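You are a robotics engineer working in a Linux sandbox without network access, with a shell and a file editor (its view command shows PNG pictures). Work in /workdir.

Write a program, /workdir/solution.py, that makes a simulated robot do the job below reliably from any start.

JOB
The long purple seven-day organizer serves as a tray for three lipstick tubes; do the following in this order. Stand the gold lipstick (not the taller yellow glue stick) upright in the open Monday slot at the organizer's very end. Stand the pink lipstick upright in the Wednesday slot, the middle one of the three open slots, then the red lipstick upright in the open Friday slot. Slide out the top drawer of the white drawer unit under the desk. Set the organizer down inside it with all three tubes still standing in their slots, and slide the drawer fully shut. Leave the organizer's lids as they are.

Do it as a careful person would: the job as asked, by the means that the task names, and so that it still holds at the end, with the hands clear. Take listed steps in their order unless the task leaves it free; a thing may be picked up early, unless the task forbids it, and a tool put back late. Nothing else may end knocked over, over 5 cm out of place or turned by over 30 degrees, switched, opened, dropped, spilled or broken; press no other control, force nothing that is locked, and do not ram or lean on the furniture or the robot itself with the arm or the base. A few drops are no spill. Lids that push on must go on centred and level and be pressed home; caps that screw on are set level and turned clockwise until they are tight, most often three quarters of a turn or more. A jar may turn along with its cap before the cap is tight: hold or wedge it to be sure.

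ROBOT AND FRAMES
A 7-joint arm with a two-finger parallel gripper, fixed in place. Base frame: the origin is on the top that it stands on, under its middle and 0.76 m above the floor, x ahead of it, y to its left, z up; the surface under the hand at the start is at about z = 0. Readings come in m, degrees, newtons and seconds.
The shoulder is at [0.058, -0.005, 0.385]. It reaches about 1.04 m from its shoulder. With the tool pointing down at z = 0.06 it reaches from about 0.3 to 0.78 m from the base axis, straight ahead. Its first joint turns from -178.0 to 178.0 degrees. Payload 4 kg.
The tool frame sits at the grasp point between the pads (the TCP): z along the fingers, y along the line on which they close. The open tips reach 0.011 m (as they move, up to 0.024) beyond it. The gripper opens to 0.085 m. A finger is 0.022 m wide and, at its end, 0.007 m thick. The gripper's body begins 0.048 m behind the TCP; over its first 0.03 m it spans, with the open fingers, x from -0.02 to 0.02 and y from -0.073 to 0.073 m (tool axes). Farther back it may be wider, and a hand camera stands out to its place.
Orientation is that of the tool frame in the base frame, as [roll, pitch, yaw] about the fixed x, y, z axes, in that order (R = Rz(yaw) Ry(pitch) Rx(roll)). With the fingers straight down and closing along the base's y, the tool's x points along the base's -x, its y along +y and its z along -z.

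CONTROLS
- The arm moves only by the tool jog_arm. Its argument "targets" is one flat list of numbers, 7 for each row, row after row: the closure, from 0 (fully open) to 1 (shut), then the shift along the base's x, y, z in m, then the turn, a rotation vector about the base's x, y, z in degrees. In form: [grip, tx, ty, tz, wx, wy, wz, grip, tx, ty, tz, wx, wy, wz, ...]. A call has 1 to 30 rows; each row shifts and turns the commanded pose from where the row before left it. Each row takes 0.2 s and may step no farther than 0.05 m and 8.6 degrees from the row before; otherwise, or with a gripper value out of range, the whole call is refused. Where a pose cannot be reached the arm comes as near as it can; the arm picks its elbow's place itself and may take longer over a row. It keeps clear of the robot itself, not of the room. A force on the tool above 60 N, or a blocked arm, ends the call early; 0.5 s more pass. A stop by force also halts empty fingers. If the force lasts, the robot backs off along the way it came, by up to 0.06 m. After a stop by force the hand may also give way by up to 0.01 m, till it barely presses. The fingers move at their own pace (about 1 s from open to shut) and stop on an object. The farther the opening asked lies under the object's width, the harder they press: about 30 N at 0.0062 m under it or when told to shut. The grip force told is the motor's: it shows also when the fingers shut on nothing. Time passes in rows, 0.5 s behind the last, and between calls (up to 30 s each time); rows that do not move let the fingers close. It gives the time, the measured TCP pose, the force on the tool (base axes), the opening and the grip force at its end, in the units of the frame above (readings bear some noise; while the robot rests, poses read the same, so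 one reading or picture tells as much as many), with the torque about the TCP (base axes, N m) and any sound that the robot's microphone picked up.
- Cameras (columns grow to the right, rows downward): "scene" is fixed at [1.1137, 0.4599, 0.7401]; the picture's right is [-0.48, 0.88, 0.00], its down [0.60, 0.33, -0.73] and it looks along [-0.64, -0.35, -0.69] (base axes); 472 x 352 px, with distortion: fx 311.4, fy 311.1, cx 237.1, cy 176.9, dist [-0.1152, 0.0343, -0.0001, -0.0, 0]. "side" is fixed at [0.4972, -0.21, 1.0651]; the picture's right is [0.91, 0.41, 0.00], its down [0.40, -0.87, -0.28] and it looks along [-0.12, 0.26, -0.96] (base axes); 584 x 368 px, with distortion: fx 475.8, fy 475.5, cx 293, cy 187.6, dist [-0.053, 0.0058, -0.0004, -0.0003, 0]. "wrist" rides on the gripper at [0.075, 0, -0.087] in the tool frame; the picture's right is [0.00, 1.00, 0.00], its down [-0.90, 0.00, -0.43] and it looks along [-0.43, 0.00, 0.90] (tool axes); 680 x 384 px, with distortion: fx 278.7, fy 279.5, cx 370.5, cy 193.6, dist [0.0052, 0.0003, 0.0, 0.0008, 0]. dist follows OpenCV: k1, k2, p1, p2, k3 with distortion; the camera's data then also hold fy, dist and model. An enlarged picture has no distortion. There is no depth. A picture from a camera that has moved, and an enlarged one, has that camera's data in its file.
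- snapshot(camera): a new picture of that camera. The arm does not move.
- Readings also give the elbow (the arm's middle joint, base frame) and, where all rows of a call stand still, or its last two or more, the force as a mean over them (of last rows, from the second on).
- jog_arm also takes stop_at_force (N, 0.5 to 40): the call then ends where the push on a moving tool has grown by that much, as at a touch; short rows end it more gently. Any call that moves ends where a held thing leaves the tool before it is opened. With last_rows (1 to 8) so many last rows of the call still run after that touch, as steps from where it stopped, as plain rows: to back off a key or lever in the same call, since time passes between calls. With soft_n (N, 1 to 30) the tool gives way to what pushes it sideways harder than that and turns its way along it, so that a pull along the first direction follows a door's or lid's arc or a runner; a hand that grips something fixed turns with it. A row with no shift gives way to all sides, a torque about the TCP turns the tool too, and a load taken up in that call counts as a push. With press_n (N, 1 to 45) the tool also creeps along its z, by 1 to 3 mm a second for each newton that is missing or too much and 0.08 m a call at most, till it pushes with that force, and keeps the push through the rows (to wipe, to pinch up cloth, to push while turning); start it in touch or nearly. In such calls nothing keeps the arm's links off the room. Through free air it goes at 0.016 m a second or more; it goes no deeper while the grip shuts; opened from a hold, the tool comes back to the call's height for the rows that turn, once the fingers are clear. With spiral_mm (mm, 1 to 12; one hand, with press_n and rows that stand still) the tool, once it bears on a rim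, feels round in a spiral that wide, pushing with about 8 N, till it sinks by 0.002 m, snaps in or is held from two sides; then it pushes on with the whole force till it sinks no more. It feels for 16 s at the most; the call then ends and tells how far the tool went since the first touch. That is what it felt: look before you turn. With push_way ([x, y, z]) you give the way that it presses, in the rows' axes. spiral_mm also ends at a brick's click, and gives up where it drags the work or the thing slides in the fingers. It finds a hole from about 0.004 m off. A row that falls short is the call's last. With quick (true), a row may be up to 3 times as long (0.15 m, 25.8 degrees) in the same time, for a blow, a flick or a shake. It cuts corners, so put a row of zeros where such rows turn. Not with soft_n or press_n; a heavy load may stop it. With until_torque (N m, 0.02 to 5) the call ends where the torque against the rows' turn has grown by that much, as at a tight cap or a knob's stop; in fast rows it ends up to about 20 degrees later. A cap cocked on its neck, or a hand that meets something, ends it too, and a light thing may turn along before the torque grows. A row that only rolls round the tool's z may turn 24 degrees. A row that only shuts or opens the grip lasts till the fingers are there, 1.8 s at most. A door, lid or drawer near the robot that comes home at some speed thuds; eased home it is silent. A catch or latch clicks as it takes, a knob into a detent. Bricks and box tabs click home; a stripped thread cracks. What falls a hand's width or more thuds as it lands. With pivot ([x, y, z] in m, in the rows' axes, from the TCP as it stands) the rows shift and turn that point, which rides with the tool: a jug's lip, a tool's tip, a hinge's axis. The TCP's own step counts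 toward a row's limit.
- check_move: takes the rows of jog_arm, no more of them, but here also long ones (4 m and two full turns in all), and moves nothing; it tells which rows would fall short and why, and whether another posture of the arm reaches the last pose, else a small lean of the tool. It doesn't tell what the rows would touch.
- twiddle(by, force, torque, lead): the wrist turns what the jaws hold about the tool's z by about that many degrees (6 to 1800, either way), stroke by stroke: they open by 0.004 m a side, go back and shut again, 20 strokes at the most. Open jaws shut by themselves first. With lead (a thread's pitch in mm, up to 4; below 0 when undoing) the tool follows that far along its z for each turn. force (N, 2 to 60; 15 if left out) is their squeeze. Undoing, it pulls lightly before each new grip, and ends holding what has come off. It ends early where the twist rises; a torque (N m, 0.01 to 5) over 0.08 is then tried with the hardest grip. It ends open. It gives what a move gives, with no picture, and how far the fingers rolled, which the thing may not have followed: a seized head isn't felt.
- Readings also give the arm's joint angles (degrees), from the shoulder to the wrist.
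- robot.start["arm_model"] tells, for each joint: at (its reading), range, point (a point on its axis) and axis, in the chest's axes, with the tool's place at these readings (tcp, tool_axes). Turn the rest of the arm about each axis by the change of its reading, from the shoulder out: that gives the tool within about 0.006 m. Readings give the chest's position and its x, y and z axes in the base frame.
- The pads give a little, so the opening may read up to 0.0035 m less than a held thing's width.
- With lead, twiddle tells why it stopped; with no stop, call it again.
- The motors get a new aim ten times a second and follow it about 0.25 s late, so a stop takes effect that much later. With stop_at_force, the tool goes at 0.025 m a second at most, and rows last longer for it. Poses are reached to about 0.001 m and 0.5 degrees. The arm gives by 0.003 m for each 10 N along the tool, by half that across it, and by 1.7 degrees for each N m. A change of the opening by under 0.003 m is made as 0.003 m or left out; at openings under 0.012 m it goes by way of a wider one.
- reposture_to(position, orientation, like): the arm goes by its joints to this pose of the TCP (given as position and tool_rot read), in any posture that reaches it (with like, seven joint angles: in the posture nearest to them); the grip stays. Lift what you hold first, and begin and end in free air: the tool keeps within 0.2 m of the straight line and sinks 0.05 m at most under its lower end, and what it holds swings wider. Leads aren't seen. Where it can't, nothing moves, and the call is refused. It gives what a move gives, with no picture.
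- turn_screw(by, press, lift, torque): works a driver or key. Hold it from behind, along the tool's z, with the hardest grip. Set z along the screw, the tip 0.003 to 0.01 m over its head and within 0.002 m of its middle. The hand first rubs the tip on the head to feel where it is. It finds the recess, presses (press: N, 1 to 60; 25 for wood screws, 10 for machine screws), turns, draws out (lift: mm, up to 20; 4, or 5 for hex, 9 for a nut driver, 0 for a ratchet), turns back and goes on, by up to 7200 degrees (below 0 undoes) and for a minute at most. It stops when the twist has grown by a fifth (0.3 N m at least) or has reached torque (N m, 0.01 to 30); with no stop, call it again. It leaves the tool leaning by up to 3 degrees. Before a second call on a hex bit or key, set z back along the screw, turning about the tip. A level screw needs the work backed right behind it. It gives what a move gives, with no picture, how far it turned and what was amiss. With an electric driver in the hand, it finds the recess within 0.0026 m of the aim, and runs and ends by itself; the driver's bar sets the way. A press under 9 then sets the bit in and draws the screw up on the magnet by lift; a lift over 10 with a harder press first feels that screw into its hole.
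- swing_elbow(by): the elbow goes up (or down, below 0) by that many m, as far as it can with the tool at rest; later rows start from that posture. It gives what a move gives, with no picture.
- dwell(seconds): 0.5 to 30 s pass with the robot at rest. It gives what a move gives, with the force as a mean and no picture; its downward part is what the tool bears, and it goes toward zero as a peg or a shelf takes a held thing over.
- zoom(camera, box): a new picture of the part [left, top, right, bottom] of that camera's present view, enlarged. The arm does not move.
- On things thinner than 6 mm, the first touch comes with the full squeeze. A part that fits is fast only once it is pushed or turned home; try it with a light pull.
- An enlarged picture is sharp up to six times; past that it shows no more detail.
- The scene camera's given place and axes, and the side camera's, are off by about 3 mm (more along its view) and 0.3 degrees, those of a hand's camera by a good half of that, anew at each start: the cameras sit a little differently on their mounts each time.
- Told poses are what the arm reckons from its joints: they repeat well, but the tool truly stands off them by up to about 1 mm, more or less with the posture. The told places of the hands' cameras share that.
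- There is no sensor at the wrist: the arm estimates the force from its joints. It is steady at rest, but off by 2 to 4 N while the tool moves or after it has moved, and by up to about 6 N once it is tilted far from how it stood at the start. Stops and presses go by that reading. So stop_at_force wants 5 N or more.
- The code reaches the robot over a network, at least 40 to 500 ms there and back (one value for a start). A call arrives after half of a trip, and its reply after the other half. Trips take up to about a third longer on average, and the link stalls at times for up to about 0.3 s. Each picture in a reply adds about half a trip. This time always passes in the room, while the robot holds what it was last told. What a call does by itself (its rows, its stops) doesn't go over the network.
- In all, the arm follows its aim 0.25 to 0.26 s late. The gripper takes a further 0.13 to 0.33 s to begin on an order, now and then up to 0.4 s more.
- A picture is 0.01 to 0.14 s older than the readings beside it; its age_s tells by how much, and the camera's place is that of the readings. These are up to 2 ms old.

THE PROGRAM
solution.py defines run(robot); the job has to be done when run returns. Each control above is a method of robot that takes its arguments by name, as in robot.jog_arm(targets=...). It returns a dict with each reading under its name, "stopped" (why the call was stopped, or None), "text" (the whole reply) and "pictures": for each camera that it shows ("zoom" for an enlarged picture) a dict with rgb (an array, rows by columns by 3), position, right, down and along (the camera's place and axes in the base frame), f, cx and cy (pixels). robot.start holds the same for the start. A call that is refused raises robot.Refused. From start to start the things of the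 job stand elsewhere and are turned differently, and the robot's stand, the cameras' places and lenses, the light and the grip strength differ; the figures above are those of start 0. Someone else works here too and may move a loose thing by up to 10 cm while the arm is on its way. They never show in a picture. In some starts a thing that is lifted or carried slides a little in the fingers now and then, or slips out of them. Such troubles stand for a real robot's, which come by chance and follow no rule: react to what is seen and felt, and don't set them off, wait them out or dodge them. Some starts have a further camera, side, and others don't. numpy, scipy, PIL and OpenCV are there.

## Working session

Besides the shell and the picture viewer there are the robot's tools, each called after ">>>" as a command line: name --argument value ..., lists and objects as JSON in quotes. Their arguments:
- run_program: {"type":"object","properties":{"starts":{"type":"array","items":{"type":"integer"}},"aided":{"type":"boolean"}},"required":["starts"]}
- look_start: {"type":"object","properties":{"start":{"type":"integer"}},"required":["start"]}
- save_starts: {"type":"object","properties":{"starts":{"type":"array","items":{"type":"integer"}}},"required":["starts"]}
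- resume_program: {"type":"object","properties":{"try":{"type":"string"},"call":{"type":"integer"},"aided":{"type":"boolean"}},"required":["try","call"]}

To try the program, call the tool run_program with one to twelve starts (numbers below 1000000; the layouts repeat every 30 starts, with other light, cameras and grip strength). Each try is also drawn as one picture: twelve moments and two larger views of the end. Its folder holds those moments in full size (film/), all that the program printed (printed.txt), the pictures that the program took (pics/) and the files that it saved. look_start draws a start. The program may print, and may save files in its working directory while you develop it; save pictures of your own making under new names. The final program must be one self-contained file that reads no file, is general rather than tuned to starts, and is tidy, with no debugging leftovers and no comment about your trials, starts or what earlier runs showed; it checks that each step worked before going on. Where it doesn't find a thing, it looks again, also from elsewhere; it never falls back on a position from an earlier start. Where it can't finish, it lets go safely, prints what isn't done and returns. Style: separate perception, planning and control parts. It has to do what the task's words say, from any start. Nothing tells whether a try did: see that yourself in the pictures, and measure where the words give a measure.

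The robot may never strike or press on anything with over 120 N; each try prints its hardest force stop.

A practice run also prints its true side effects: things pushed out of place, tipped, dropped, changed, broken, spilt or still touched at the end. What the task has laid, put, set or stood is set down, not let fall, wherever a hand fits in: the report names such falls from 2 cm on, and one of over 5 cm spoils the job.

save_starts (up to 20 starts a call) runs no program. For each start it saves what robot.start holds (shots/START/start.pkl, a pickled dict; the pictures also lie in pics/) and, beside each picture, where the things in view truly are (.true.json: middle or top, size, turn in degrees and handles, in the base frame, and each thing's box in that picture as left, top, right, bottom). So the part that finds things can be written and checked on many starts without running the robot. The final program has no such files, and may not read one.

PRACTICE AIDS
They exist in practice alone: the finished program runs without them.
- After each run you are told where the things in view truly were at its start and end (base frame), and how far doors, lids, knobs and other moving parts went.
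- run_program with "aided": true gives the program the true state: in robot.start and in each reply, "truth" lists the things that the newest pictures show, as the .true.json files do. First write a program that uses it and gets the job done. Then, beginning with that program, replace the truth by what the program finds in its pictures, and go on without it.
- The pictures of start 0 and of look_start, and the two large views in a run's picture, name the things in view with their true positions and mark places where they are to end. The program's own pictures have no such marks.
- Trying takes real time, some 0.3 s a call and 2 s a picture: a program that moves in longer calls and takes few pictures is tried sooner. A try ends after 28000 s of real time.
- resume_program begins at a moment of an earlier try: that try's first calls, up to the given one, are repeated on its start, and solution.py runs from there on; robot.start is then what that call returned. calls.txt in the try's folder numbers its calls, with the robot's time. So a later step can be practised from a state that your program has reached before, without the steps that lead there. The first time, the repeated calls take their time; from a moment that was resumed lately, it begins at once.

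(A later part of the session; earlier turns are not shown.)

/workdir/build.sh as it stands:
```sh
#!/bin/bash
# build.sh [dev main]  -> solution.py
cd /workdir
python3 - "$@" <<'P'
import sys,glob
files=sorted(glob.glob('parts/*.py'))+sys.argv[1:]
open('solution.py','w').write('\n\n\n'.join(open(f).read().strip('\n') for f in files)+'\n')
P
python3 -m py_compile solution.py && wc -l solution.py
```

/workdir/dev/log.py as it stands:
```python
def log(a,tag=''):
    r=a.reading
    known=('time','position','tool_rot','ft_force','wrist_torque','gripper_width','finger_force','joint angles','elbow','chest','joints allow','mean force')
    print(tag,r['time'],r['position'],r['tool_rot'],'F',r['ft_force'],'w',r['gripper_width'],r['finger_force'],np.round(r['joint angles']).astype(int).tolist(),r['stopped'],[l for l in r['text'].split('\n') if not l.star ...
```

View /tmp/a.png

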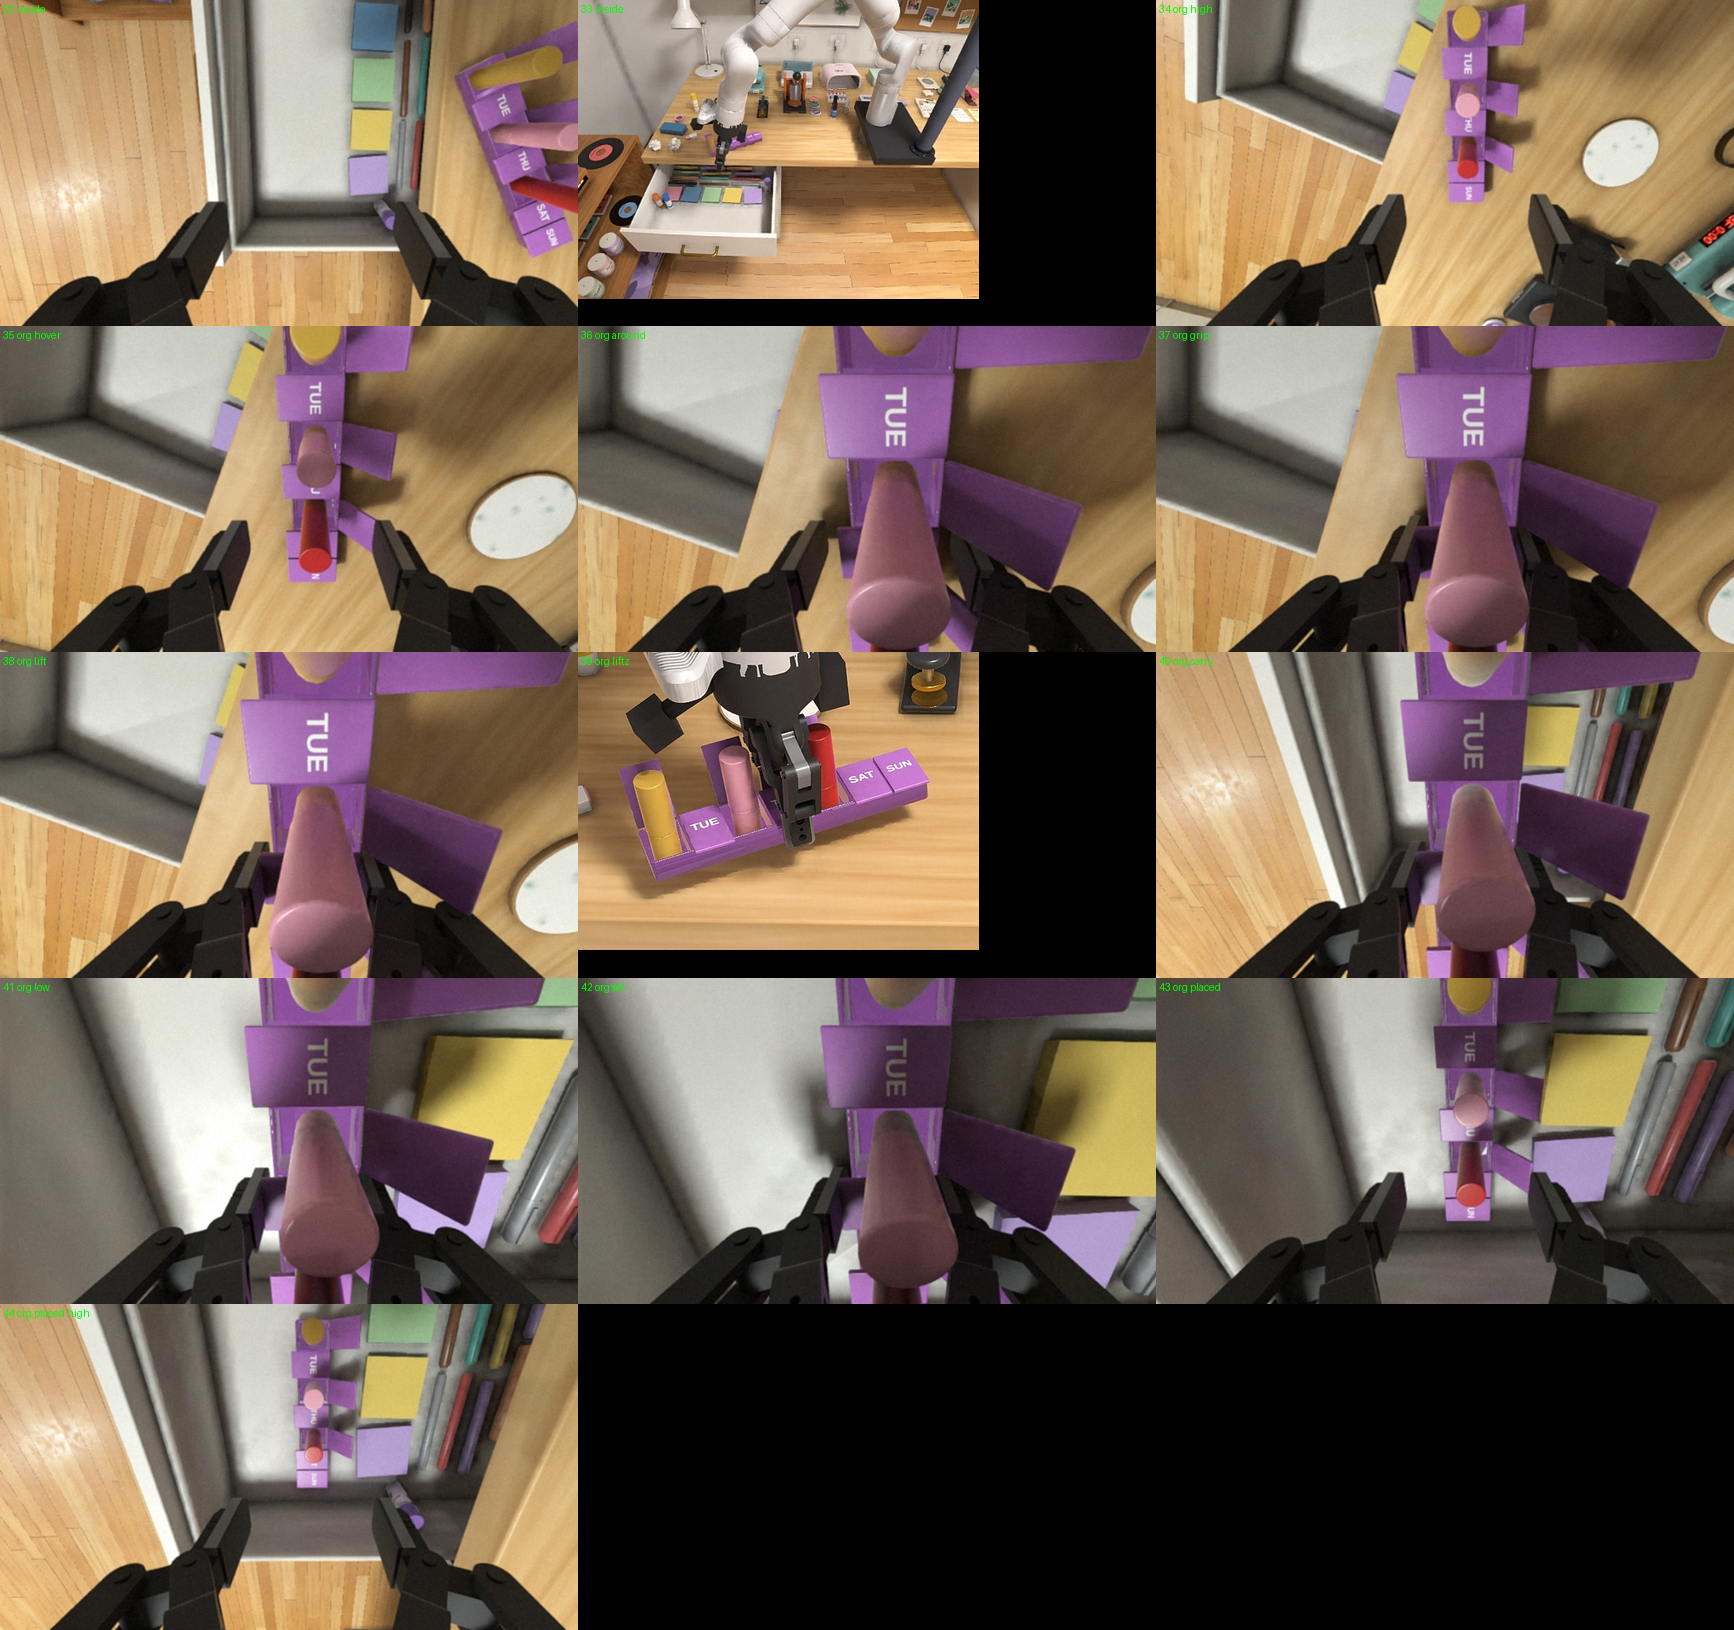

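```bash
cd /workdir; sed -i '$ d' dev/e4.py; cat >> dev/log.py <<'E'
def print(*a,_p=print):
    with open('log.txt','a') as f: _p(*a,file=f)
E
./build.sh dev/log.py dev/e4.py
```

```text
377 solution.py
```

>>> run_program --starts '[0,2,3,6,8,15,17,20,22,24]' --aided true

```text
start 0: the program ran to its end; ended at 185 s after 135 calls; force stops 0; side effects: none; picture: runs/008_start0/film.png
truly, at the start (base frame, m): lipstick middle [0.39, -0.05, 0.033], turned 0.0 degrees; pill organizer Monday cell top [0.525, 0.034, 0.004], turned 24.0 degrees; lipstick middle [0.55, -0.06, 0.033], turned 0.0 degrees; pill organizer Wednesday cell top [0.582, 0.059, 0.004], turned 24.0 degrees; lipstick middle [0.37, 0.04, 0.033], turned 0.0 degrees; pill organizer Friday cell top [0.638, 0.085, 0.004], turned 24.0 degrees; desk top drawer middle [0.665, -0.13, -0.171], slid to 0.0 (shut 0.0, open 0.447); pill organizer middle [0.61, 0.072, 0.01], turned 24.0 degrees; lipstick cap middle [0.37, 0.04, 0.052], turned 0.0 degrees; pill organizer monday lid middle [0.511, 0.065, 0.039], turned to 125.0 degrees (shut 0.0, open 125.0); pill organizer wednesday lid middle [0.568, 0.09, 0.039], turned to 125.0 degrees (shut 0.0, open 125.0); lipstick cap middle [0.39, -0.05, 0.052], turned 0.0 degrees; pill organizer tuesday lid middle [0.555, 0.044, 0.022], turned to -0.0 degrees (shut 0.0, open 125.0); lipstick cap middle [0.55, -0.06, 0.052], turned 0.0 degrees; pill organizer friday lid middle [0.624, 0.116, 0.039], turned to 125.0 degrees (shut 0.0, open 125.0); pill organizer thursday lid middle [0.611, 0.069, 0.022], turned to -0.0 degrees (shut 0.0, open 125.0)
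truly, at the end (base frame, m): lipstick middle [0.536, -0.038, -0.169], turned 0.0 degrees; lipstick middle [0.597, -0.037, -0.169], turned 0.0 degrees; desk top drawer middle [0.665, -0.13, -0.171], slid to -0.0 (shut 0.0, open 0.447); pill organizer middle [0.566, -0.037, -0.196], turned 0.0 degrees; eraser middle [0.77, 0.01, 0.006], turned -150.0 degrees; crumpled paper middle [0.819, 0.076, 0.023], turned 40.0 degrees; pill organizer friday lid middle [0.597, -0.003, -0.167], turned to 125.0 degrees (shut 0.0, open 125.0); pill organizer wednesday lid middle [0.535, -0.003, -0.167], turned to 125.0 degrees (shut 0.0, open 125.0); lipstick cap middle [0.597, -0.037, -0.151], turned 0.0 degrees; lipstick cap middle [0.536, -0.038, -0.151], turned 0.0 degrees; pill organizer monday lid middle [0.473, -0.004, -0.167], turned to 125.0 degrees (shut 0.0, open 125.0); lipstick cap middle [0.474, -0.036, -0.151], turned 0.0 degrees; pill organizer thursday lid middle [0.566, -0.04, -0.184], turned to -0.0 degrees (shut 0.0, open 125.0); pill organizer saturday lid middle [0.628, -0.04, -0.184], turned to -0.0 degrees (shut 0.0, open 125.0); pill organizer tuesday lid middle [0.504, -0.041, -0.184], turned to -0.0 degrees (shut 0.0, open 125.0); blank coaster middle [0.62, -0.14, 0.003], turned 0.0 degrees
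truly, parts that move: desk top drawer slides from 0 (shut) to 447 (open) mm: 0 at the start, 0 to 306.2 on the way, -0 at the end; pill organizer monday lid turns from 0 (shut) to 125 (open) degrees: 125 at the start, 125 to 125 on the way, 125 at the end; pill organizer wednesday lid turns from 0 (shut) to 125 (open) degrees: 125 at the start, 125 to 125 on the way, 125 at the end; pill organizer tuesday lid turns from 0 (shut) to 125 (open) degrees: -0 at the start, -0 to -0 on the way, -0 at the end; pill organizer friday lid turns from 0 (shut) to 125 (open) degrees: 125 at the start, 125 to 125 on the way, 125 at the end; pill organizer thursday lid turns from 0 (shut) to 125 (open) degrees: -0 at the start, -0 to -0 on the way, -0 at the end; badge press lever turns from 0 (shut) to 21 (open) degrees: -0 at the start, -0 to -0 on the way, -0 at the end; seal embosser lever turns from 0 (shut) to 7 (open) degrees: -0 at the start, -0 to -0 on the way, -0 at the end

start 2: the program ran to its end; ended at 238 s after 136 calls; force stops 0; side effects: none; picture: runs/008_start2/film.png
truly, at the start (base frame, m): lipstick middle [0.44, -0.05, 0.033], turned 0.0 degrees; pill organizer Monday cell top [0.502, 0.074, 0.004], turned 7.0 degrees; lipstick middle [0.6, -0.06, 0.033], turned 0.0 degrees; pill organizer Wednesday cell top [0.563, 0.082, 0.004], turned 7.0 degrees; lipstick middle [0.42, 0.04, 0.033], turned 0.0 degrees; pill organizer Friday cell top [0.625, 0.09, 0.004], turned 7.0 degrees; desk top drawer middle [0.715, -0.13, -0.171], slid to 0.0 (shut 0.0, open 0.447); pill organizer middle [0.594, 0.086, 0.01], turned 7.0 degrees; badge press lever middle [0.38, -0.207, 0.117], turned to -0.0 degrees (shut 0.0, open 21.0); seal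 embosser lever middle [0.53, -0.168, 0.046], turned to -0.0 degrees (shut 0.0, open 7.0); badge press middle [0.38, -0.25, 0.07], turned 180.0 degrees; seal embosser middle [0.53, -0.19, 0.02], turned 180.0 degrees; heat press start button middle [0.575, -0.338, 0.017], slid to -0.0 (shut 0.0, open 0.002); lipstick cap middle [0.44, -0.05, 0.052], turned 0.0 degrees; lipstick cap middle [0.6, -0.06, 0.052], turned 0.0 degrees; silver ring middle [0.42, -0.365, 0.004], turned -180.0 degrees
truly, at the end (base frame, m): lipstick middle [0.523, -0.035, -0.169], turned -1.0 degrees; lipstick middle [0.585, -0.036, -0.169], turned 1.0 degrees; lipstick middle [0.648, -0.036, -0.169], turned 0.0 degrees; desk top drawer middle [0.715, -0.13, -0.171], slid to -0.0 (shut 0.0, open 0.447); pill organizer middle [0.616, -0.036, -0.196], turned 0.0 degrees; eraser middle [0.82, 0.01, 0.006], turned -150.0 degrees; crumpled paper middle [0.869, 0.076, 0.023], turned 40.0 degrees; pill organizer friday lid middle [0.647, -0.002, -0.167], turned to 125.0 degrees (shut 0.0, open 125.0); pill organizer wednesday lid middle [0.585, -0.002, -0.167], turned to 125.0 degrees (shut 0.0, open 125.0); lipstick cap middle [0.648, -0.036, -0.151], turned 0.0 degrees; lipstick cap middle [0.585, -0.036, -0.151], turned 1.0 degrees; pill organizer monday lid middle [0.523, -0.002, -0.167], turned to 125.0 degrees (shut 0.0, open 125.0); lipstick cap middle [0.523, -0.035, -0.151], turned -1.0 degrees; pill organizer thursday lid middle [0.616, -0.039, -0.184], turned to 0.0 degrees (shut 0.0, open 125.0); pill organizer saturday lid middle [0.678, -0.039, -0.184], turned to -0.0 degrees (shut 0.0, open 125.0); pill organizer tuesday lid middle [0.554, -0.039, -0.184], turned to -0.0 degrees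 (shut 0.0, open 125.0)
truly, parts that move: desk top drawer slides from 0 (shut) to 447 (open) mm: 0 at the start, 0 to 304.3 on the way, -0 at the end; badge press lever turns from 0 (shut) to 21 (open) degrees: -0 at the start, -0 to -0 on the way, -0 at the end; seal embosser lever turns from 0 (shut) to 7 (open) degrees: -0 at the start, -0 to -0 on the way, -0 at the end; heat press start button slides from 0 (shut) to 2 (open) mm: -0 at the start, -0 to -0 on the way, -0 at the end; pill organizer tuesday lid turns from 0 (shut) to 125 (open) degrees: -0 at the start, -0 to -0 on the way, -0 at the end; pill organizer monday lid turns from 0 (shut) to 125 (open) degrees: 125 at the start, 125 to 125 on the way, 125 at the end; pill organizer wednesday lid turns from 0 (shut) to 125 (open) degrees: 125 at the start, 125 to 125 on the way, 125 at the end; pill organizer friday lid turns from 0 (shut) to 125 (open) degrees: 125 at the start, 125 to 125 on the way, 125 at the end

start 3: the program ran to its end; ended at 188 s after 136 calls; force stops 0; side effects: lipstick tipped; lipstick tipped; gold lipstick tipped; pill week was dropped, not set down; pill organizer was let fall 11 cm into its place; picture: runs/008_start3/film.png
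truly, at the start (base frame, m): lipstick middle [0.39, -0.05, 0.033], turned 0.0 degrees; pill organizer Monday cell top [0.486, 0.08, 0.004], turned -22.0 degrees; lipstick middle [0.55, -0.06, 0.033], turned 0.0 degrees; pill organizer Wednesday cell top [0.543, 0.057, 0.004], turned -22.0 degrees; lipstick middle [0.37, 0.04, 0.033], turned 0.0 degrees; pill organizer Friday cell top [0.601, 0.033, 0.004], turned -22.0 degrees; desk top drawer middle [0.665, -0.13, -0.171], slid to 0.0 (shut 0.0, open 0.447); pill organizer middle [0.572, 0.045, 0.01], turned -22.0 degrees; seal embosser lever middle [0.48, -0.168, 0.046], turned to -0.0 degrees (shut 0.0, open 7.0); lipstick cap middle [0.55, -0.06, 0.052], turned 0.0 degrees; badge press lever middle [0.33, -0.207, 0.117], turned to -0.0 degrees (shut 0.0, open 21.0); seal embosser middle [0.48, -0.19, 0.02], turned 180.0 degrees; lipstick cap middle [0.39, -0.05, 0.052], turned 0.0 degrees; blank coaster middle [0.62, -0.14, 0.003], turned 0.0 degrees; heat press start button middle [0.525, -0.338, 0.017], slid to -0.0 (shut 0.0, open 0.002); badge press middle [0.33, -0.25, 0.07], turned 180.0 degrees
truly, at the end (base frame, m): lipstick middle [0.515, 0.032, -0.196], turned -8.0 degrees; lipstick middle [0.576, 0.048, -0.196], turned -11.0 degrees; lipstick middle [0.668, 0.0, -0.196], turned -44.0 degrees; desk top drawer middle [0.665, -0.13, -0.171], slid to 0.0 (shut 0.0, open 0.447); pill organizer middle [0.568, -0.081, -0.196], turned -1.0 degrees; eraser middle [0.77, 0.01, 0.006], turned -150.0 degrees; crumpled paper middle [0.819, 0.076, 0.023], turned 40.0 degrees; lipstick cap middle [0.572, 0.03, -0.196], turned -11.0 degrees; lipstick cap middle [0.512, 0.013, -0.196], turned -8.0 degrees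; pill organizer friday lid middle [0.6, -0.051, -0.165], turned to 115.3 degrees (shut 0.0, open 125.0); pill organizer wednesday lid middle [0.538, -0.05, -0.165], turned to 116.8 degrees (shut 0.0, open 125.0); lipstick cap middle [0.655, -0.013, -0.196], turned -44.0 degrees; blank coaster middle [0.62, -0.14, 0.003], turned 0.0 degrees; pill organizer monday lid middle [0.476, -0.051, -0.164], turned to 110.7 degrees (shut 0.0, open 125.0); pill organizer thursday lid middle [0.568, -0.084, -0.184], turned to -0.0 degrees (shut 0.0, open 125.0); crumpled paper middle [0.9, 0.08, 0.023], turned 0.0 degrees
truly, parts that move: desk top drawer slides from 0 (shut) to 447 (open) mm: 0 at the start, 0 to 308 on the way, 0 at the end; seal embosser lever turns from 0 (shut) to 7 (open) degrees: -0 at the start, -0 to -0 on the way, -0 at the end; badge press lever turns from 0 (shut) to 21 (open) degrees: -0 at the start, -0 to -0 on the way, -0 at the end; heat press start button slides from 0 (shut) to 2 (open) mm: -0 at the start, -0 to -0 on the way, -0 at the end; pill organizer wednesday lid turns from 0 (shut) to 125 (open) degrees: 125 at the start, 116.2 to 125 on the way, 116.8 at the end; pill organizer thursday lid turns from 0 (shut) to 125 (open) degrees: -0 at the start, -0 to 28.7 on the way, -0 at the end; pill organizer tuesday lid turns from 0 (shut) to 125 (open) degrees: -0 at the start, -0 to -0 on the way, -0 at the end; pill organizer monday lid turns from 0 (shut) to 125 (open) degrees: 125 at the start, 110.7 to 125 on the way, 110.7 at the end

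start 6: the program ran to its end; ended at 205 s after 135 calls; force stops 0; side effects: gold lipstick tipped; picture: runs/008_start6/film.png
truly, at the start (base frame, m): lipstick middle [0.49, -0.05, 0.033], turned 0.0 degrees; pill organizer Monday cell top [0.763, 0.122, 0.004], turned -108.0 degrees; lipstick middle [0.65, -0.06, 0.033], turned 0.0 degrees; pill organizer Wednesday cell top [0.744, 0.063, 0.004], turned -108.0 degrees; lipstick middle [0.47, 0.04, 0.033], turned 0.0 degrees; pill organizer Friday cell top [0.726, 0.003, 0.004], turned -108.0 degrees; desk top drawer middle [0.765, -0.13, -0.171], slid to 0.0 (shut 0.0, open 0.447); pill organizer middle [0.735, 0.033, 0.01], turned -108.0 degrees; lipstick cap middle [0.47, 0.04, 0.052], turned 0.0 degrees; lipstick cap middle [0.49, -0.05, 0.052], turned 0.0 degrees; lipstick cap middle [0.65, -0.06, 0.052], turned 0.0 degrees; pill organizer tuesday lid middle [0.751, 0.093, 0.022], turned to -0.0 degrees (shut 0.0, open 125.0); pill organizer thursday lid middle [0.732, 0.034, 0.022], turned to -0.0 degrees (shut 0.0, open 125.0); badge press lever middle [0.43, -0.207, 0.117], turned to -0.0 degrees (shut 0.0, open 21.0); pill organizer saturday lid middle [0.713, -0.025, 0.022], turned to -0.0 degrees (shut 0.0, open 125.0); pill organizer wednesday lid middle [0.777, 0.052, 0.039], turned to 125.0 degrees (shut 0.0, open 125.0)
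truly, at the end (base frame, m): lipstick middle [0.57, -0.052, 0.011], turned 90.0 degrees; lipstick middle [0.697, -0.046, -0.169], turned 179.0 degrees; lipstick middle [0.635, -0.045, -0.169], turned 179.0 degrees; desk top drawer middle [0.765, -0.13, -0.171], slid to -0.0 (shut 0.0, open 0.447); pill organizer middle [0.665, -0.045, -0.196], turned 180.0 degrees; lipstick cap middle [0.588, -0.052, 0.011], turned 90.0 degrees; eraser middle [0.87, 0.01, 0.006], turned -150.0 degrees; crumpled paper middle [0.919, 0.076, 0.023], turned 40.0 degrees; lipstick cap middle [0.697, -0.046, -0.151], turned 179.0 degrees; lipstick cap middle [0.635, -0.045, -0.151], turned 179.0 degrees; pill organizer thursday lid middle [0.665, -0.042, -0.184], turned to 0.0 degrees (shut 0.0, open 125.0); pill organizer tuesday lid middle [0.727, -0.043, -0.184], turned to -0.0 degrees (shut 0.0, open 125.0); pill organizer saturday lid middle [0.603, -0.042, -0.184], turned to -0.0 degrees (shut 0.0, open 125.0); blank coaster middle [0.72, -0.14, 0.003], turned 0.0 degrees; pill organizer sunday lid middle [0.572, -0.042, -0.184], turned to -0.0 degrees (shut 0.0, open 125.0); pill organizer wednesday lid middle [0.696, -0.08, -0.167], turned to 125.0 degrees (shut 0.0, open 125.0)
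truly, parts that move: desk top drawer slides from 0 (shut) to 447 (open) mm: 0 at the start, 0 to 307.4 on the way, -0 at the end; pill organizer tuesday lid turns from 0 (shut) to 125 (open) degrees: -0 at the start, -0 to -0 on the way, -0 at the end; pill organizer thursday lid turns from 0 (shut) to 125 (open) degrees: -0 at the start, -0 to 0.1 on the way, 0 at the end; badge press lever turns from 0 (shut) to 21 (open) degrees: -0 at the start, -0 to -0 on the way, -0 at the end; pill organizer saturday lid turns from 0 (shut) to 125 (open) degrees: -0 at the start, -0 to -0 on the way, -0 at the end; pill organizer wednesday lid turns from 0 (shut) to 125 (open) degrees: 125 at the start, 125 to 125 on the way, 125 at the end; pill organizer friday lid turns from 0 (shut) to 125 (open) degrees: 125 at the start, 125 to 125 on the way, 125 at the end; seal embosser lever turns from 0 (shut) to 7 (open) degrees: -0 at the start, -0 to -0 on the way, -0 at the end

start 8: the program ran to its end; ended at 196 s after 135 calls; force stops 0; side effects: none; picture: runs/008_start8/film.png
truly, at the start (base frame, m): lipstick middle [0.44, -0.05, 0.033], turned 0.0 degrees; pill organizer Monday cell top [0.519, 0.097, 0.004], turned -82.0 degrees; lipstick middle [0.6, -0.06, 0.033], turned 0.0 degrees; pill organizer Wednesday cell top [0.528, 0.036, 0.004], turned -82.0 degrees; lipstick middle [0.42, 0.04, 0.033], turned 0.0 degrees; pill organizer Friday cell top [0.538, -0.026, 0.004], turned -82.0 degrees; desk top drawer middle [0.715, -0.13, -0.171], slid to 0.0 (shut 0.0, open 0.447); pill organizer middle [0.533, 0.005, 0.01], turned -82.0 degrees; lipstick cap middle [0.42, 0.04, 0.052], turned 0.0 degrees
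truly, at the end (base frame, m): lipstick middle [0.71, -0.05, -0.169], turned 179.0 degrees; lipstick middle [0.649, -0.05, -0.169], turned 180.0 degrees; lipstick middle [0.586, -0.048, -0.169], turned 179.0 degrees; desk top drawer middle [0.715, -0.13, -0.171], slid to -0.0 (shut 0.0, open 0.447); pill organizer middle [0.619, -0.048, -0.196], turned 180.0 degrees; eraser middle [0.82, 0.01, 0.006], turned -150.0 degrees; crumpled paper middle [0.869, 0.076, 0.023], turned 40.0 degrees; lipstick cap middle [0.586, -0.048, -0.151], turned 179.0 degrees; lipstick cap middle [0.649, -0.05, -0.151], turned 180.0 degrees; lipstick cap middle [0.71, -0.05, -0.151], turned 179.0 degrees; pill organizer thursday lid middle [0.619, -0.046, -0.179], turned to 14.4 degrees (shut 0.0, open 125.0); pill organizer tuesday lid middle [0.681, -0.045, -0.184], turned to -0.0 degrees (shut 0.0, open 125.0); blank coaster middle [0.67, -0.14, 0.003], turned 0.0 degrees; pill organizer saturday lid middle [0.557, -0.044, -0.184], turned to -0.0 degrees (shut 0.0, open 125.0); pill organizer sunday lid middle [0.526, -0.044, -0.184], turned to -0.0 degrees (shut 0.0, open 125.0); pill organizer wednesday lid middle [0.649, -0.082, -0.167], turned to 125.0 degrees (shut 0.0, open 125.0)
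truly, parts that move: desk top drawer slides from 0 (shut) to 447 (open) mm: 0 at the start, 0 to 309.7 on the way, -0 at the end; pill organizer wednesday lid turns from 0 (shut) to 125 (open) degrees: 125 at the start, 125 to 125 on the way, 125 at the end; pill organizer monday lid turns from 0 (shut) to 125 (open) degrees: 125 at the start, 125 to 125 on the way, 125 at the end; pill organizer friday lid turns from 0 (shut) to 125 (open) degrees: 125 at the start, 124.3 to 125 on the way, 124.3 at the end; pill organizer tuesday lid turns from 0 (shut) to 125 (open) degrees: -0 at the start, -0 to -0 on the way, -0 at the end; pill organizer thursday lid turns from 0 (shut) to 125 (open) degrees: -0 at the start, -0 to 14.4 on the way, 14.4 at the end; pill organizer saturday lid turns from 0 (shut) to 125 (open) degrees: -0 at the start, -0 to -0 on the way, -0 at the end; badge press lever turns from 0 (shut) to 21 (open) degrees: -0 at the start, -0 to -0 on the way, -0 at the end

start 15: the program ran to its end; ended at 183 s after 135 calls; force stops 0; side effects: none; picture: runs/008_start15/film.png
truly, at the start (base frame, m): lipstick middle [0.44, -0.05, 0.033], turned 0.0 degrees; pill organizer Monday cell top [0.759, 0.059, 0.004], turned 167.0 degrees; lipstick middle [0.6, -0.06, 0.033], turned 0.0 degrees; pill organizer Wednesday cell top [0.698, 0.073, 0.004], turned 167.0 degrees; lipstick middle [0.42, 0.04, 0.033], turned 0.0 degrees; pill organizer Friday cell top [0.638, 0.087, 0.004], turned 167.0 degrees; desk top drawer middle [0.715, -0.13, -0.171], slid to 0.0 (shut 0.0, open 0.447); pill organizer middle [0.668, 0.08, 0.01], turned 167.0 degrees; pill organizer friday lid middle [0.63, 0.054, 0.039], turned to 125.0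 degrees (shut 0.0, open 125.0); pill organizer saturday lid middle [0.608, 0.097, 0.022], turned to -0.0 degrees (shut 0.0, open 125.0); pill organizer sunday lid middle [0.578, 0.104, 0.022], turned to -0.0 degrees (shut 0.0, open 125.0); lipstick cap middle [0.6, -0.06, 0.052], turned 0.0 degrees; pill organizer wednesday lid middle [0.69, 0.04, 0.039], turned to 125.0 degrees (shut 0.0, open 125.0); pill organizer thursday lid middle [0.669, 0.083, 0.022], turned to -0.0 degrees (shut 0.0, open 125.0); lipstick cap middle [0.42, 0.04, 0.052], turned 0.0 degrees; pill organizer tuesday lid middle [0.729, 0.069, 0.022], turned to -0.0 degrees (shut 0.0, open 125.0)
truly, at the end (base frame, m): lipstick middle [0.71, -0.047, -0.169], turned 0.0 degrees; lipstick middle [0.646, -0.048, -0.169], turned 1.0 degrees; lipstick middle [0.585, -0.047, -0.169], turned 1.0 degrees; desk top drawer middle [0.715, -0.13, -0.171], slid to 0.0 (shut 0.0, open 0.447); pill organizer middle [0.616, -0.048, -0.196], turned -180.0 degrees; eraser middle [0.82, 0.01, 0.006], turned -150.0 degrees; crumpled paper middle [0.869, 0.076, 0.023], turned 40.0 degrees; lipstick cap middle [0.646, -0.048, -0.151], turned 1.0 degrees; lipstick cap middle [0.585, -0.047, -0.151], turned 1.0 degrees; lipstick cap middle [0.71, -0.047, -0.151], turned 0.0 degrees; pill organizer thursday lid middle [0.616, -0.045, -0.184], turned to 0.0 degrees (shut 0.0, open 125.0); pill organizer tuesday lid middle [0.678, -0.045, -0.184], turned to -0.0 degrees (shut 0.0, open 125.0); blank coaster middle [0.67, -0.14, 0.003], turned 0.0 degrees; pill organizer saturday lid middle [0.554, -0.045, -0.184], turned to -0.0 degrees (shut 0.0, open 125.0); pill organizer sunday lid middle [0.523, -0.045, -0.184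], turned to -0.0 degrees (shut 0.0, open 125.0); pill organizer wednesday lid middle [0.647, -0.082, -0.167], turned to 125.0 degrees (shut 0.0, open 125.0)
truly, parts that move: desk top drawer slides from 0 (shut) to 447 (open) mm: 0 at the start, 0 to 310.3 on the way, 0 at the end; pill organizer friday lid turns from 0 (shut) to 125 (open) degrees: 125 at the start, 125 to 125 on the way, 125 at the end; pill organizer saturday lid turns from 0 (shut) to 125 (open) degrees: -0 at the start, -0 to -0 on the way, -0 at the end; pill organizer sunday lid turns from 0 (shut) to 125 (open) degrees: -0 at the start, -0 to -0 on the way, -0 at the end; pill organizer wednesday lid turns from 0 (shut) to 125 (open) degrees: 125 at the start, 125 to 125 on the way, 125 at the end; pill organizer thursday lid turns from 0 (shut) to 125 (open) degrees: -0 at the start, -0 to 0.1 on the way, 0 at the end; pill organizer tuesday lid turns from 0 (shut) to 125 (open) degrees: -0 at the start, -0 to -0 on the way, -0 at the end; badge press lever turns from 0 (shut) to 21 (open) degrees: -0 at the start, -0 to -0 on the way, -0 at the end

start 17: the program ran to its end; ended at 214 s after 135 calls; force stops 0; side effects: none; picture: runs/008_start17/film.png
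truly, at the start (base frame, m): lipstick middle [0.347, 0.276, 0.033], turned 45.0 degrees; pill organizer Monday cell top [0.294, 0.41, 0.004], turned 53.0 degrees; lipstick middle [0.467, 0.382, 0.033], turned 45.0 degrees; pill organizer Wednesday cell top [0.331, 0.46, 0.004], turned 53.0 degrees; lipstick middle [0.269, 0.325, 0.033], turned 45.0 degrees; pill organizer Friday cell top [0.369, 0.509, 0.004], turned 53.0 degrees; desk top drawer middle [0.598, 0.413, -0.171], slid to 0.0 (shut 0.0, open 0.447); pill organizer middle [0.35, 0.484, 0.01], turned 53.0 degrees; badge press lever middle [0.415, 0.122, 0.117], turned to -0.0 degrees (shut 0.0, open 21.0); badge press middle [0.445, 0.092, 0.07], turned -135.0 degrees; seal embosser lever middle [0.494, 0.256, 0.046], turned to -0.0 degrees (shut 0.0, open 7.0); jewelry cleaner lid middle [0.593, -0.086, 0.094], turned to -0.0 degrees (shut 0.0, open 105.0); jewelry cleaner start button middle [0.517, -0.057, 0.042], slid to -0.0 (shut 0.0, open 0.002); gel polish cap middle [0.283, -0.014, 0.057], turned -135.0 degrees; nail polish cap middle [0.251, 0.032, 0.057], turned -135.0 degrees; lipstick cap middle [0.347, 0.276, 0.052], turned 45.0 degrees
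truly, at the end (base frame, m): lipstick middle [0.397, 0.34, -0.169], turned 45.0 degrees; lipstick middle [0.443, 0.385, -0.169], turned 45.0 degrees; lipstick middle [0.485, 0.428, -0.169], turned 46.0 degrees; desk top drawer middle [0.598, 0.413, -0.171], slid to 0.0 (shut 0.0, open 0.447); pill organizer middle [0.463, 0.406, -0.196], turned 45.0 degrees; eraser middle [0.573, 0.587, 0.006], turned -105.0 degrees; crumpled paper middle [0.561, 0.668, 0.023], turned 85.0 degrees; pill organizer friday lid middle [0.461, 0.452, -0.167], turned to 125.0 degrees (shut 0.0, open 125.0); pill organizer wednesday lid middle [0.417, 0.408, -0.167], turned to 125.0 degrees (shut 0.0, open 125.0); lipstick cap middle [0.485, 0.428, -0.151], turned 46.0 degrees; lipstick cap middle [0.443, 0.385, -0.151], turned 45.0 degrees; pill organizer monday lid middle [0.374, 0.364, -0.167], turned to 125.0 degrees (shut 0.0, open 125.0); lipstick cap middle [0.397, 0.34, -0.151], turned 45.0 degrees; pill organizer thursday lid middle [0.466, 0.404, -0.184], turned to -0.0 degrees (shut 0.0, open 125.0); pill organizer saturday lid middle [0.509, 0.448, -0.184], turned to -0.0 degrees (shut 0.0, open 125.0); blank coaster middle [0.573, 0.375, 0.003], turned 45.0 degrees
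truly, parts that move: desk top drawer slides from 0 (shut) to 447 (open) mm: 0 at the start, 0 to 307.8 on the way, 0 at the end; badge press lever turns from 0 (shut) to 21 (open) degrees: -0 at the start, -0 to -0 on the way, -0 at the end; seal embosser lever turns from 0 (shut) to 7 (open) degrees: -0 at the start, -0 to -0 on the way, -0 at the end; jewelry cleaner lid turns from 0 (shut) to 105 (open) degrees: -0 at the start, -0 to -0 on the way, -0 at the end; jewelry cleaner start button slides from 0 (shut) to 2 (open) mm: -0 at the start, -0 to -0 on the way, -0 at the end; pill organizer wednesday lid turns from 0 (shut) to 125 (open) degrees: 125 at the start, 125 to 125 on the way, 125 at the end; pill organizer monday lid turns from 0 (shut) to 125 (open) degrees: 125 at the start, 125 to 125 on the way, 125 at the end; pill organizer friday lid turns from 0 (shut) to 125 (open) degrees: 125 at the start, 125 to 125 on the way, 125 at the end

start 20: the program ran to its end; ended at 214 s after 136 calls; force stops 0; side effects: lipstick tipped; gold lipstick tipped; lipstick on the floor; lipstick/cap on the floor; lipstick was dropped, not set down; pill week was dropped, not set down; picture: runs/008_start20/film.png
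truly, at the start (base frame, m): lipstick middle [0.49, -0.05, 0.033], turned 0.0 degrees; pill organizer Monday cell top [0.711, -0.057, 0.004], turned 82.0 degrees; lipstick middle [0.65, -0.06, 0.033], turned 0.0 degrees; pill organizer Wednesday cell top [0.72, 0.004, 0.004], turned 82.0 degrees; lipstick middle [0.47, 0.04, 0.033], turned 0.0 degrees; pill organizer Friday cell top [0.728, 0.066, 0.004], turned 82.0 degrees; desk top drawer middle [0.765, -0.13, -0.171], slid to 0.0 (shut 0.0, open 0.447); pill organizer middle [0.724, 0.035, 0.01], turned 82.0 degrees; lipstick cap middle [0.47, 0.04, 0.052], turned 0.0 degrees; lipstick cap middle [0.49, -0.05, 0.052], turned 0.0 degrees; pill organizer friday lid middle [0.695, 0.071, 0.039], turned to 125.0 degrees (shut 0.0, open 125.0); lipstick cap middle [0.65, -0.06, 0.052], turned 0.0 degrees; pill organizer wednesday lid middle [0.686, 0.009, 0.039], turned to 125.0 degrees (shut 0.0, open 125.0); pill organizer monday lid middle [0.677, -0.052, 0.039], turned to 125.0 degrees (shut 0.0, open 125.0); pill organizer thursday lid middle [0.727, 0.035, 0.022], turned to -0.0 degrees (shut 0.0, open 125.0); pill organizer saturday lid middle [0.736, 0.096, 0.022], turned to -0.0 degrees (shut 0.0, open 125.0)
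truly, at the end (base frame, m): lipstick middle [0.696, -0.086, 0.011], turned -52.0 degrees; pill organizer Monday cell top [0.748, -0.02, 0.004], turned -18.0 degrees; lipstick middle [0.714, 0.258, -0.749], turned 7.0 degrees; pill organizer Wednesday cell top [0.807, -0.038, 0.004], turned -18.0 degrees; lipstick middle [0.808, -0.044, 0.037], turned -9.0 degrees; pill organizer Friday cell top [0.867, -0.057, 0.004], turned -18.0 degrees; desk top drawer middle [0.765, -0.13, -0.171], slid to -0.0 (shut 0.0, open 0.447); pill organizer middle [0.837, -0.048, 0.01], turned -18.0 degrees; pill organizer monday lid middle [0.756, 0.004, 0.044], turned to 99.5 degrees (shut 0.0, open 125.0); pill organizer tuesday lid middle [0.777, -0.032, 0.022], turned to -0.0 degrees (shut 0.0, open 125.0); pill organizer wednesday lid middle [0.818, -0.006, 0.039], turned to 125.0 degrees (shut 0.0, open 125.0); lipstick cap middle [0.711, -0.075, 0.011], turned -52.0 degrees; lipstick cap middle [0.808, -0.044, 0.056], turned -9.0 degrees; eraser middle [0.87, 0.01, 0.006], turned -150.0 degrees; crumpled paper middle [0.919, 0.076, 0.023], turned 40.0 degrees; pill organizer thursday lid middle [0.836, -0.051, 0.022], turned to -0.0 degrees (shut 0.0, open 125.0)
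truly, parts that move: desk top drawer slides from 0 (shut) to 447 (open) mm: 0 at the start, 0 to 302.4 on the way, -0 at the end; pill organizer friday lid turns from 0 (shut) to 125 (open) degrees: 125 at the start, 125 to 125 on the way, 125 at the end; pill organizer wednesday lid turns from 0 (shut) to 125 (open) degrees: 125 at the start, 125 to 125 on the way, 125 at the end; pill organizer monday lid turns from 0 (shut) to 125 (open) degrees: 125 at the start, 85 to 125 on the way, 99.5 at the end; pill organizer thursday lid turns from 0 (shut) to 125 (open) degrees: -0 at the start, -0 to -0 on the way, -0 at the end; pill organizer saturday lid turns from 0 (shut) to 125 (open) degrees: -0 at the start, -0 to -0 on the way, -0 at the end; badge press lever turns from 0 (shut) to 21 (open) degrees: -0 at the start, -0 to -0 on the way, -0 at the end; seal embosser lever turns from 0 (shut) to 7 (open) degrees: -0 at the start, -0 to -0 on the way, -0 at the end

start 22: the program ran to its end; ended at 221 s after 136 calls; force stops 0; side effects: none; picture: runs/008_start22/film.png
truly, at the start (base frame, m): lipstick middle [0.44, -0.05, 0.033], turned 0.0 degrees; pill organizer Monday cell top [0.55, 0.138, 0.004], turned -99.0 degrees; lipstick middle [0.6, -0.06, 0.033], turned 0.0 degrees; pill organizer Wednesday cell top [0.541, 0.077, 0.004], turned -99.0 degrees; lipstick middle [0.42, 0.04, 0.033], turned 0.0 degrees; pill organizer Friday cell top [0.531, 0.015, 0.004], turned -99.0 degrees; desk top drawer middle [0.715, -0.13, -0.171], slid to 0.0 (shut 0.0, open 0.447); pill organizer middle [0.536, 0.046, 0.01], turned -99.0 degrees; badge press lever middle [0.38, -0.207, 0.117], turned to -0.0 degrees (shut 0.0, open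 21.0); seal embosser lever middle [0.53, -0.168, 0.046], turned to -0.0 degrees (shut 0.0, open 7.0); seal embosser middle [0.53, -0.19, 0.02], turned 180.0 degrees; lipstick cap middle [0.44, -0.05, 0.052], turned 0.0 degrees; lipstick cap middle [0.6, -0.06, 0.052], turned 0.0 degrees; badge press middle [0.38, -0.25, 0.07], turned 180.0 degrees; pill organizer sunday lid middle [0.519, -0.046, 0.022], turned to -0.0 degrees (shut 0.0, open 125.0); pill organizer saturday lid middle [0.524, -0.015, 0.022], turned to -0.0 degrees (shut 0.0, open 125.0)
truly, at the end (base frame, m): lipstick middle [0.708, -0.043, -0.169], turned 180.0 degrees; lipstick middle [0.645, -0.043, -0.169], turned 179.0 degrees; lipstick middle [0.584, -0.042, -0.169], turned 179.0 degrees; desk top drawer middle [0.715, -0.13, -0.171], slid to -0.0 (shut 0.0, open 0.447); pill organizer middle [0.615, -0.042, -0.196], turned -180.0 degrees; eraser middle [0.82, 0.01, 0.006], turned -150.0 degrees; crumpled paper middle [0.869, 0.076, 0.023], turned 40.0 degrees; lipstick cap middle [0.645, -0.043, -0.151], turned 179.0 degrees; lipstick cap middle [0.584, -0.042, -0.151], turned 179.0 degrees; lipstick cap middle [0.708, -0.043, -0.151], turned 180.0 degrees; pill organizer thursday lid middle [0.615, -0.039, -0.184], turned to -0.0 degrees (shut 0.0, open 125.0); pill organizer tuesday lid middle [0.677, -0.039, -0.184], turned to -0.0 degrees (shut 0.0, open 125.0); pill organizer saturday lid middle [0.553, -0.039, -0.184], turned to -0.0 degrees (shut 0.0, open 125.0); blank coaster middle [0.67, -0.14, 0.003], turned 0.0 degrees; pill organizer wednesday lid middle [0.646, -0.076, -0.167], turned to 125.0 degrees (shut 0.0, open 125.0); pill organizer sunday lid middle [0.522, -0.039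, -0.184], turned to -0.0 degrees (shut 0.0, open 125.0)
truly, parts that move: desk top drawer slides from 0 (shut) to 447 (open) mm: 0 at the start, 0 to 303 on the way, -0 at the end; badge press lever turns from 0 (shut) to 21 (open) degrees: -0 at the start, -0 to -0 on the way, -0 at the end; seal embosser lever turns from 0 (shut) to 7 (open) degrees: -0 at the start, -0 to -0 on the way, -0 at the end; pill organizer sunday lid turns from 0 (shut) to 125 (open) degrees: -0 at the start, -0 to -0 on the way, -0 at the end; pill organizer saturday lid turns from 0 (shut) to 125 (open) degrees: -0 at the start, -0 to -0 on the way, -0 at the end; pill organizer friday lid turns from 0 (shut) to 125 (open) degrees: 125 at the start, 125 to 125 on the way, 125 at the end; pill organizer wednesday lid turns from 0 (shut) to 125 (open) degrees: 125 at the start, 125 to 125 on the way, 125 at the end; pill organizer monday lid turns from 0 (shut) to 125 (open) degrees: 125 at the start, 125 to 125 on the way, 125 at the end

start 24: the program ran to its end; ended at 178 s after 135 calls; force stops 0; side effects: none; picture: runs/008_start24/film.png
truly, at the start (base frame, m): lipstick middle [0.39, -0.05, 0.033], turned 0.0 degrees; pill organizer Monday cell top [0.612, 0.044, 0.004], turned 162.0 degrees; lipstick middle [0.55, -0.06, 0.033], turned 0.0 degrees; pill organizer Wednesday cell top [0.553, 0.063, 0.004], turned 162.0 degrees; lipstick middle [0.37, 0.04, 0.033], turned 0.0 degrees; pill organizer Friday cell top [0.495, 0.083, 0.004], turned 162.0 degrees; desk top drawer middle [0.665, -0.13, -0.171], slid to 0.0 (shut 0.0, open 0.447); pill organizer middle [0.524, 0.073, 0.01], turned 162.0 degrees; pill organizer sunday lid middle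 [0.436, 0.105, 0.022], turned to -0.0 degrees (shut 0.0, open 125.0); pill organizer saturday lid middle [0.466, 0.095, 0.022], turned to -0.0 degrees (shut 0.0, open 125.0); lipstick cap middle [0.37, 0.04, 0.052], turned 0.0 degrees
truly, at the end (base frame, m): lipstick middle [0.659, -0.048, -0.169], turned -1.0 degrees; lipstick middle [0.597, -0.047, -0.169], turned -1.0 degrees; lipstick middle [0.534, -0.047, -0.169], turned -1.0 degrees; desk top drawer middle [0.665, -0.13, -0.171], slid to 0.0 (shut 0.0, open 0.447); pill organizer middle [0.565, -0.047, -0.196], turned 180.0 degrees; eraser middle [0.77, 0.01, 0.006], turned -150.0 degrees; crumpled paper middle [0.819, 0.076, 0.023], turned 40.0 degrees; lipstick cap middle [0.597, -0.047, -0.151], turned -1.0 degrees; lipstick cap middle [0.534, -0.047, -0.151], turned -1.0 degrees; lipstick cap middle [0.659, -0.048, -0.151], turned -1.0 degrees; pill organizer thursday lid middle [0.565, -0.044, -0.184], turned to -0.0 degrees (shut 0.0, open 125.0); pill organizer tuesday lid middle [0.627, -0.045, -0.184], turned to -0.0 degrees (shut 0.0, open 125.0); blank coaster middle [0.62, -0.14, 0.003], turned 0.0 degrees; pill organizer saturday lid middle [0.503, -0.044, -0.184], turned to -0.0 degrees (shut 0.0, open 125.0); pill organizer sunday lid middle [0.472, -0.044, -0.184], turned to -0.0 degrees (shut 0.0, open 125.0); pill organizer wednesday lid middle [0.596, -0.082, -0.167], turned to 125.0 degrees (shut 0.0, open 125.0)
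truly, parts that move: desk top drawer slides from 0 (shut) to 447 (open) mm: 0 at the start, 0 to 309.1 on the way, 0 at the end; pill organizer sunday lid turns from 0 (shut) to 125 (open) degrees: -0 at the start, -0 to -0 on the way, -0 at the end; pill organizer saturday lid turns from 0 (shut) to 125 (open) degrees: -0 at the start, -0 to -0 on the way, -0 at the end; pill organizer friday lid turns from 0 (shut) to 125 (open) degrees: 125 at the start, 125 to 125 on the way, 125 at the end; pill organizer wednesday lid turns from 0 (shut) to 125 (open) degrees: 125 at the start, 125 to 125 on the way, 125 at the end; pill organizer thursday lid turns from 0 (shut) to 125 (open) degrees: -0 at the start, -0 to -0 on the way, -0 at the end; pill organizer monday lid turns from 0 (shut) to 125 (open) degrees: 125 at the start, 125 to 125 on the way, 125 at the end; badge press lever turns from 0 (shut) to 21 (open) degrees: -0 at the start, -0 to -0 on the way, -0 at the end
```

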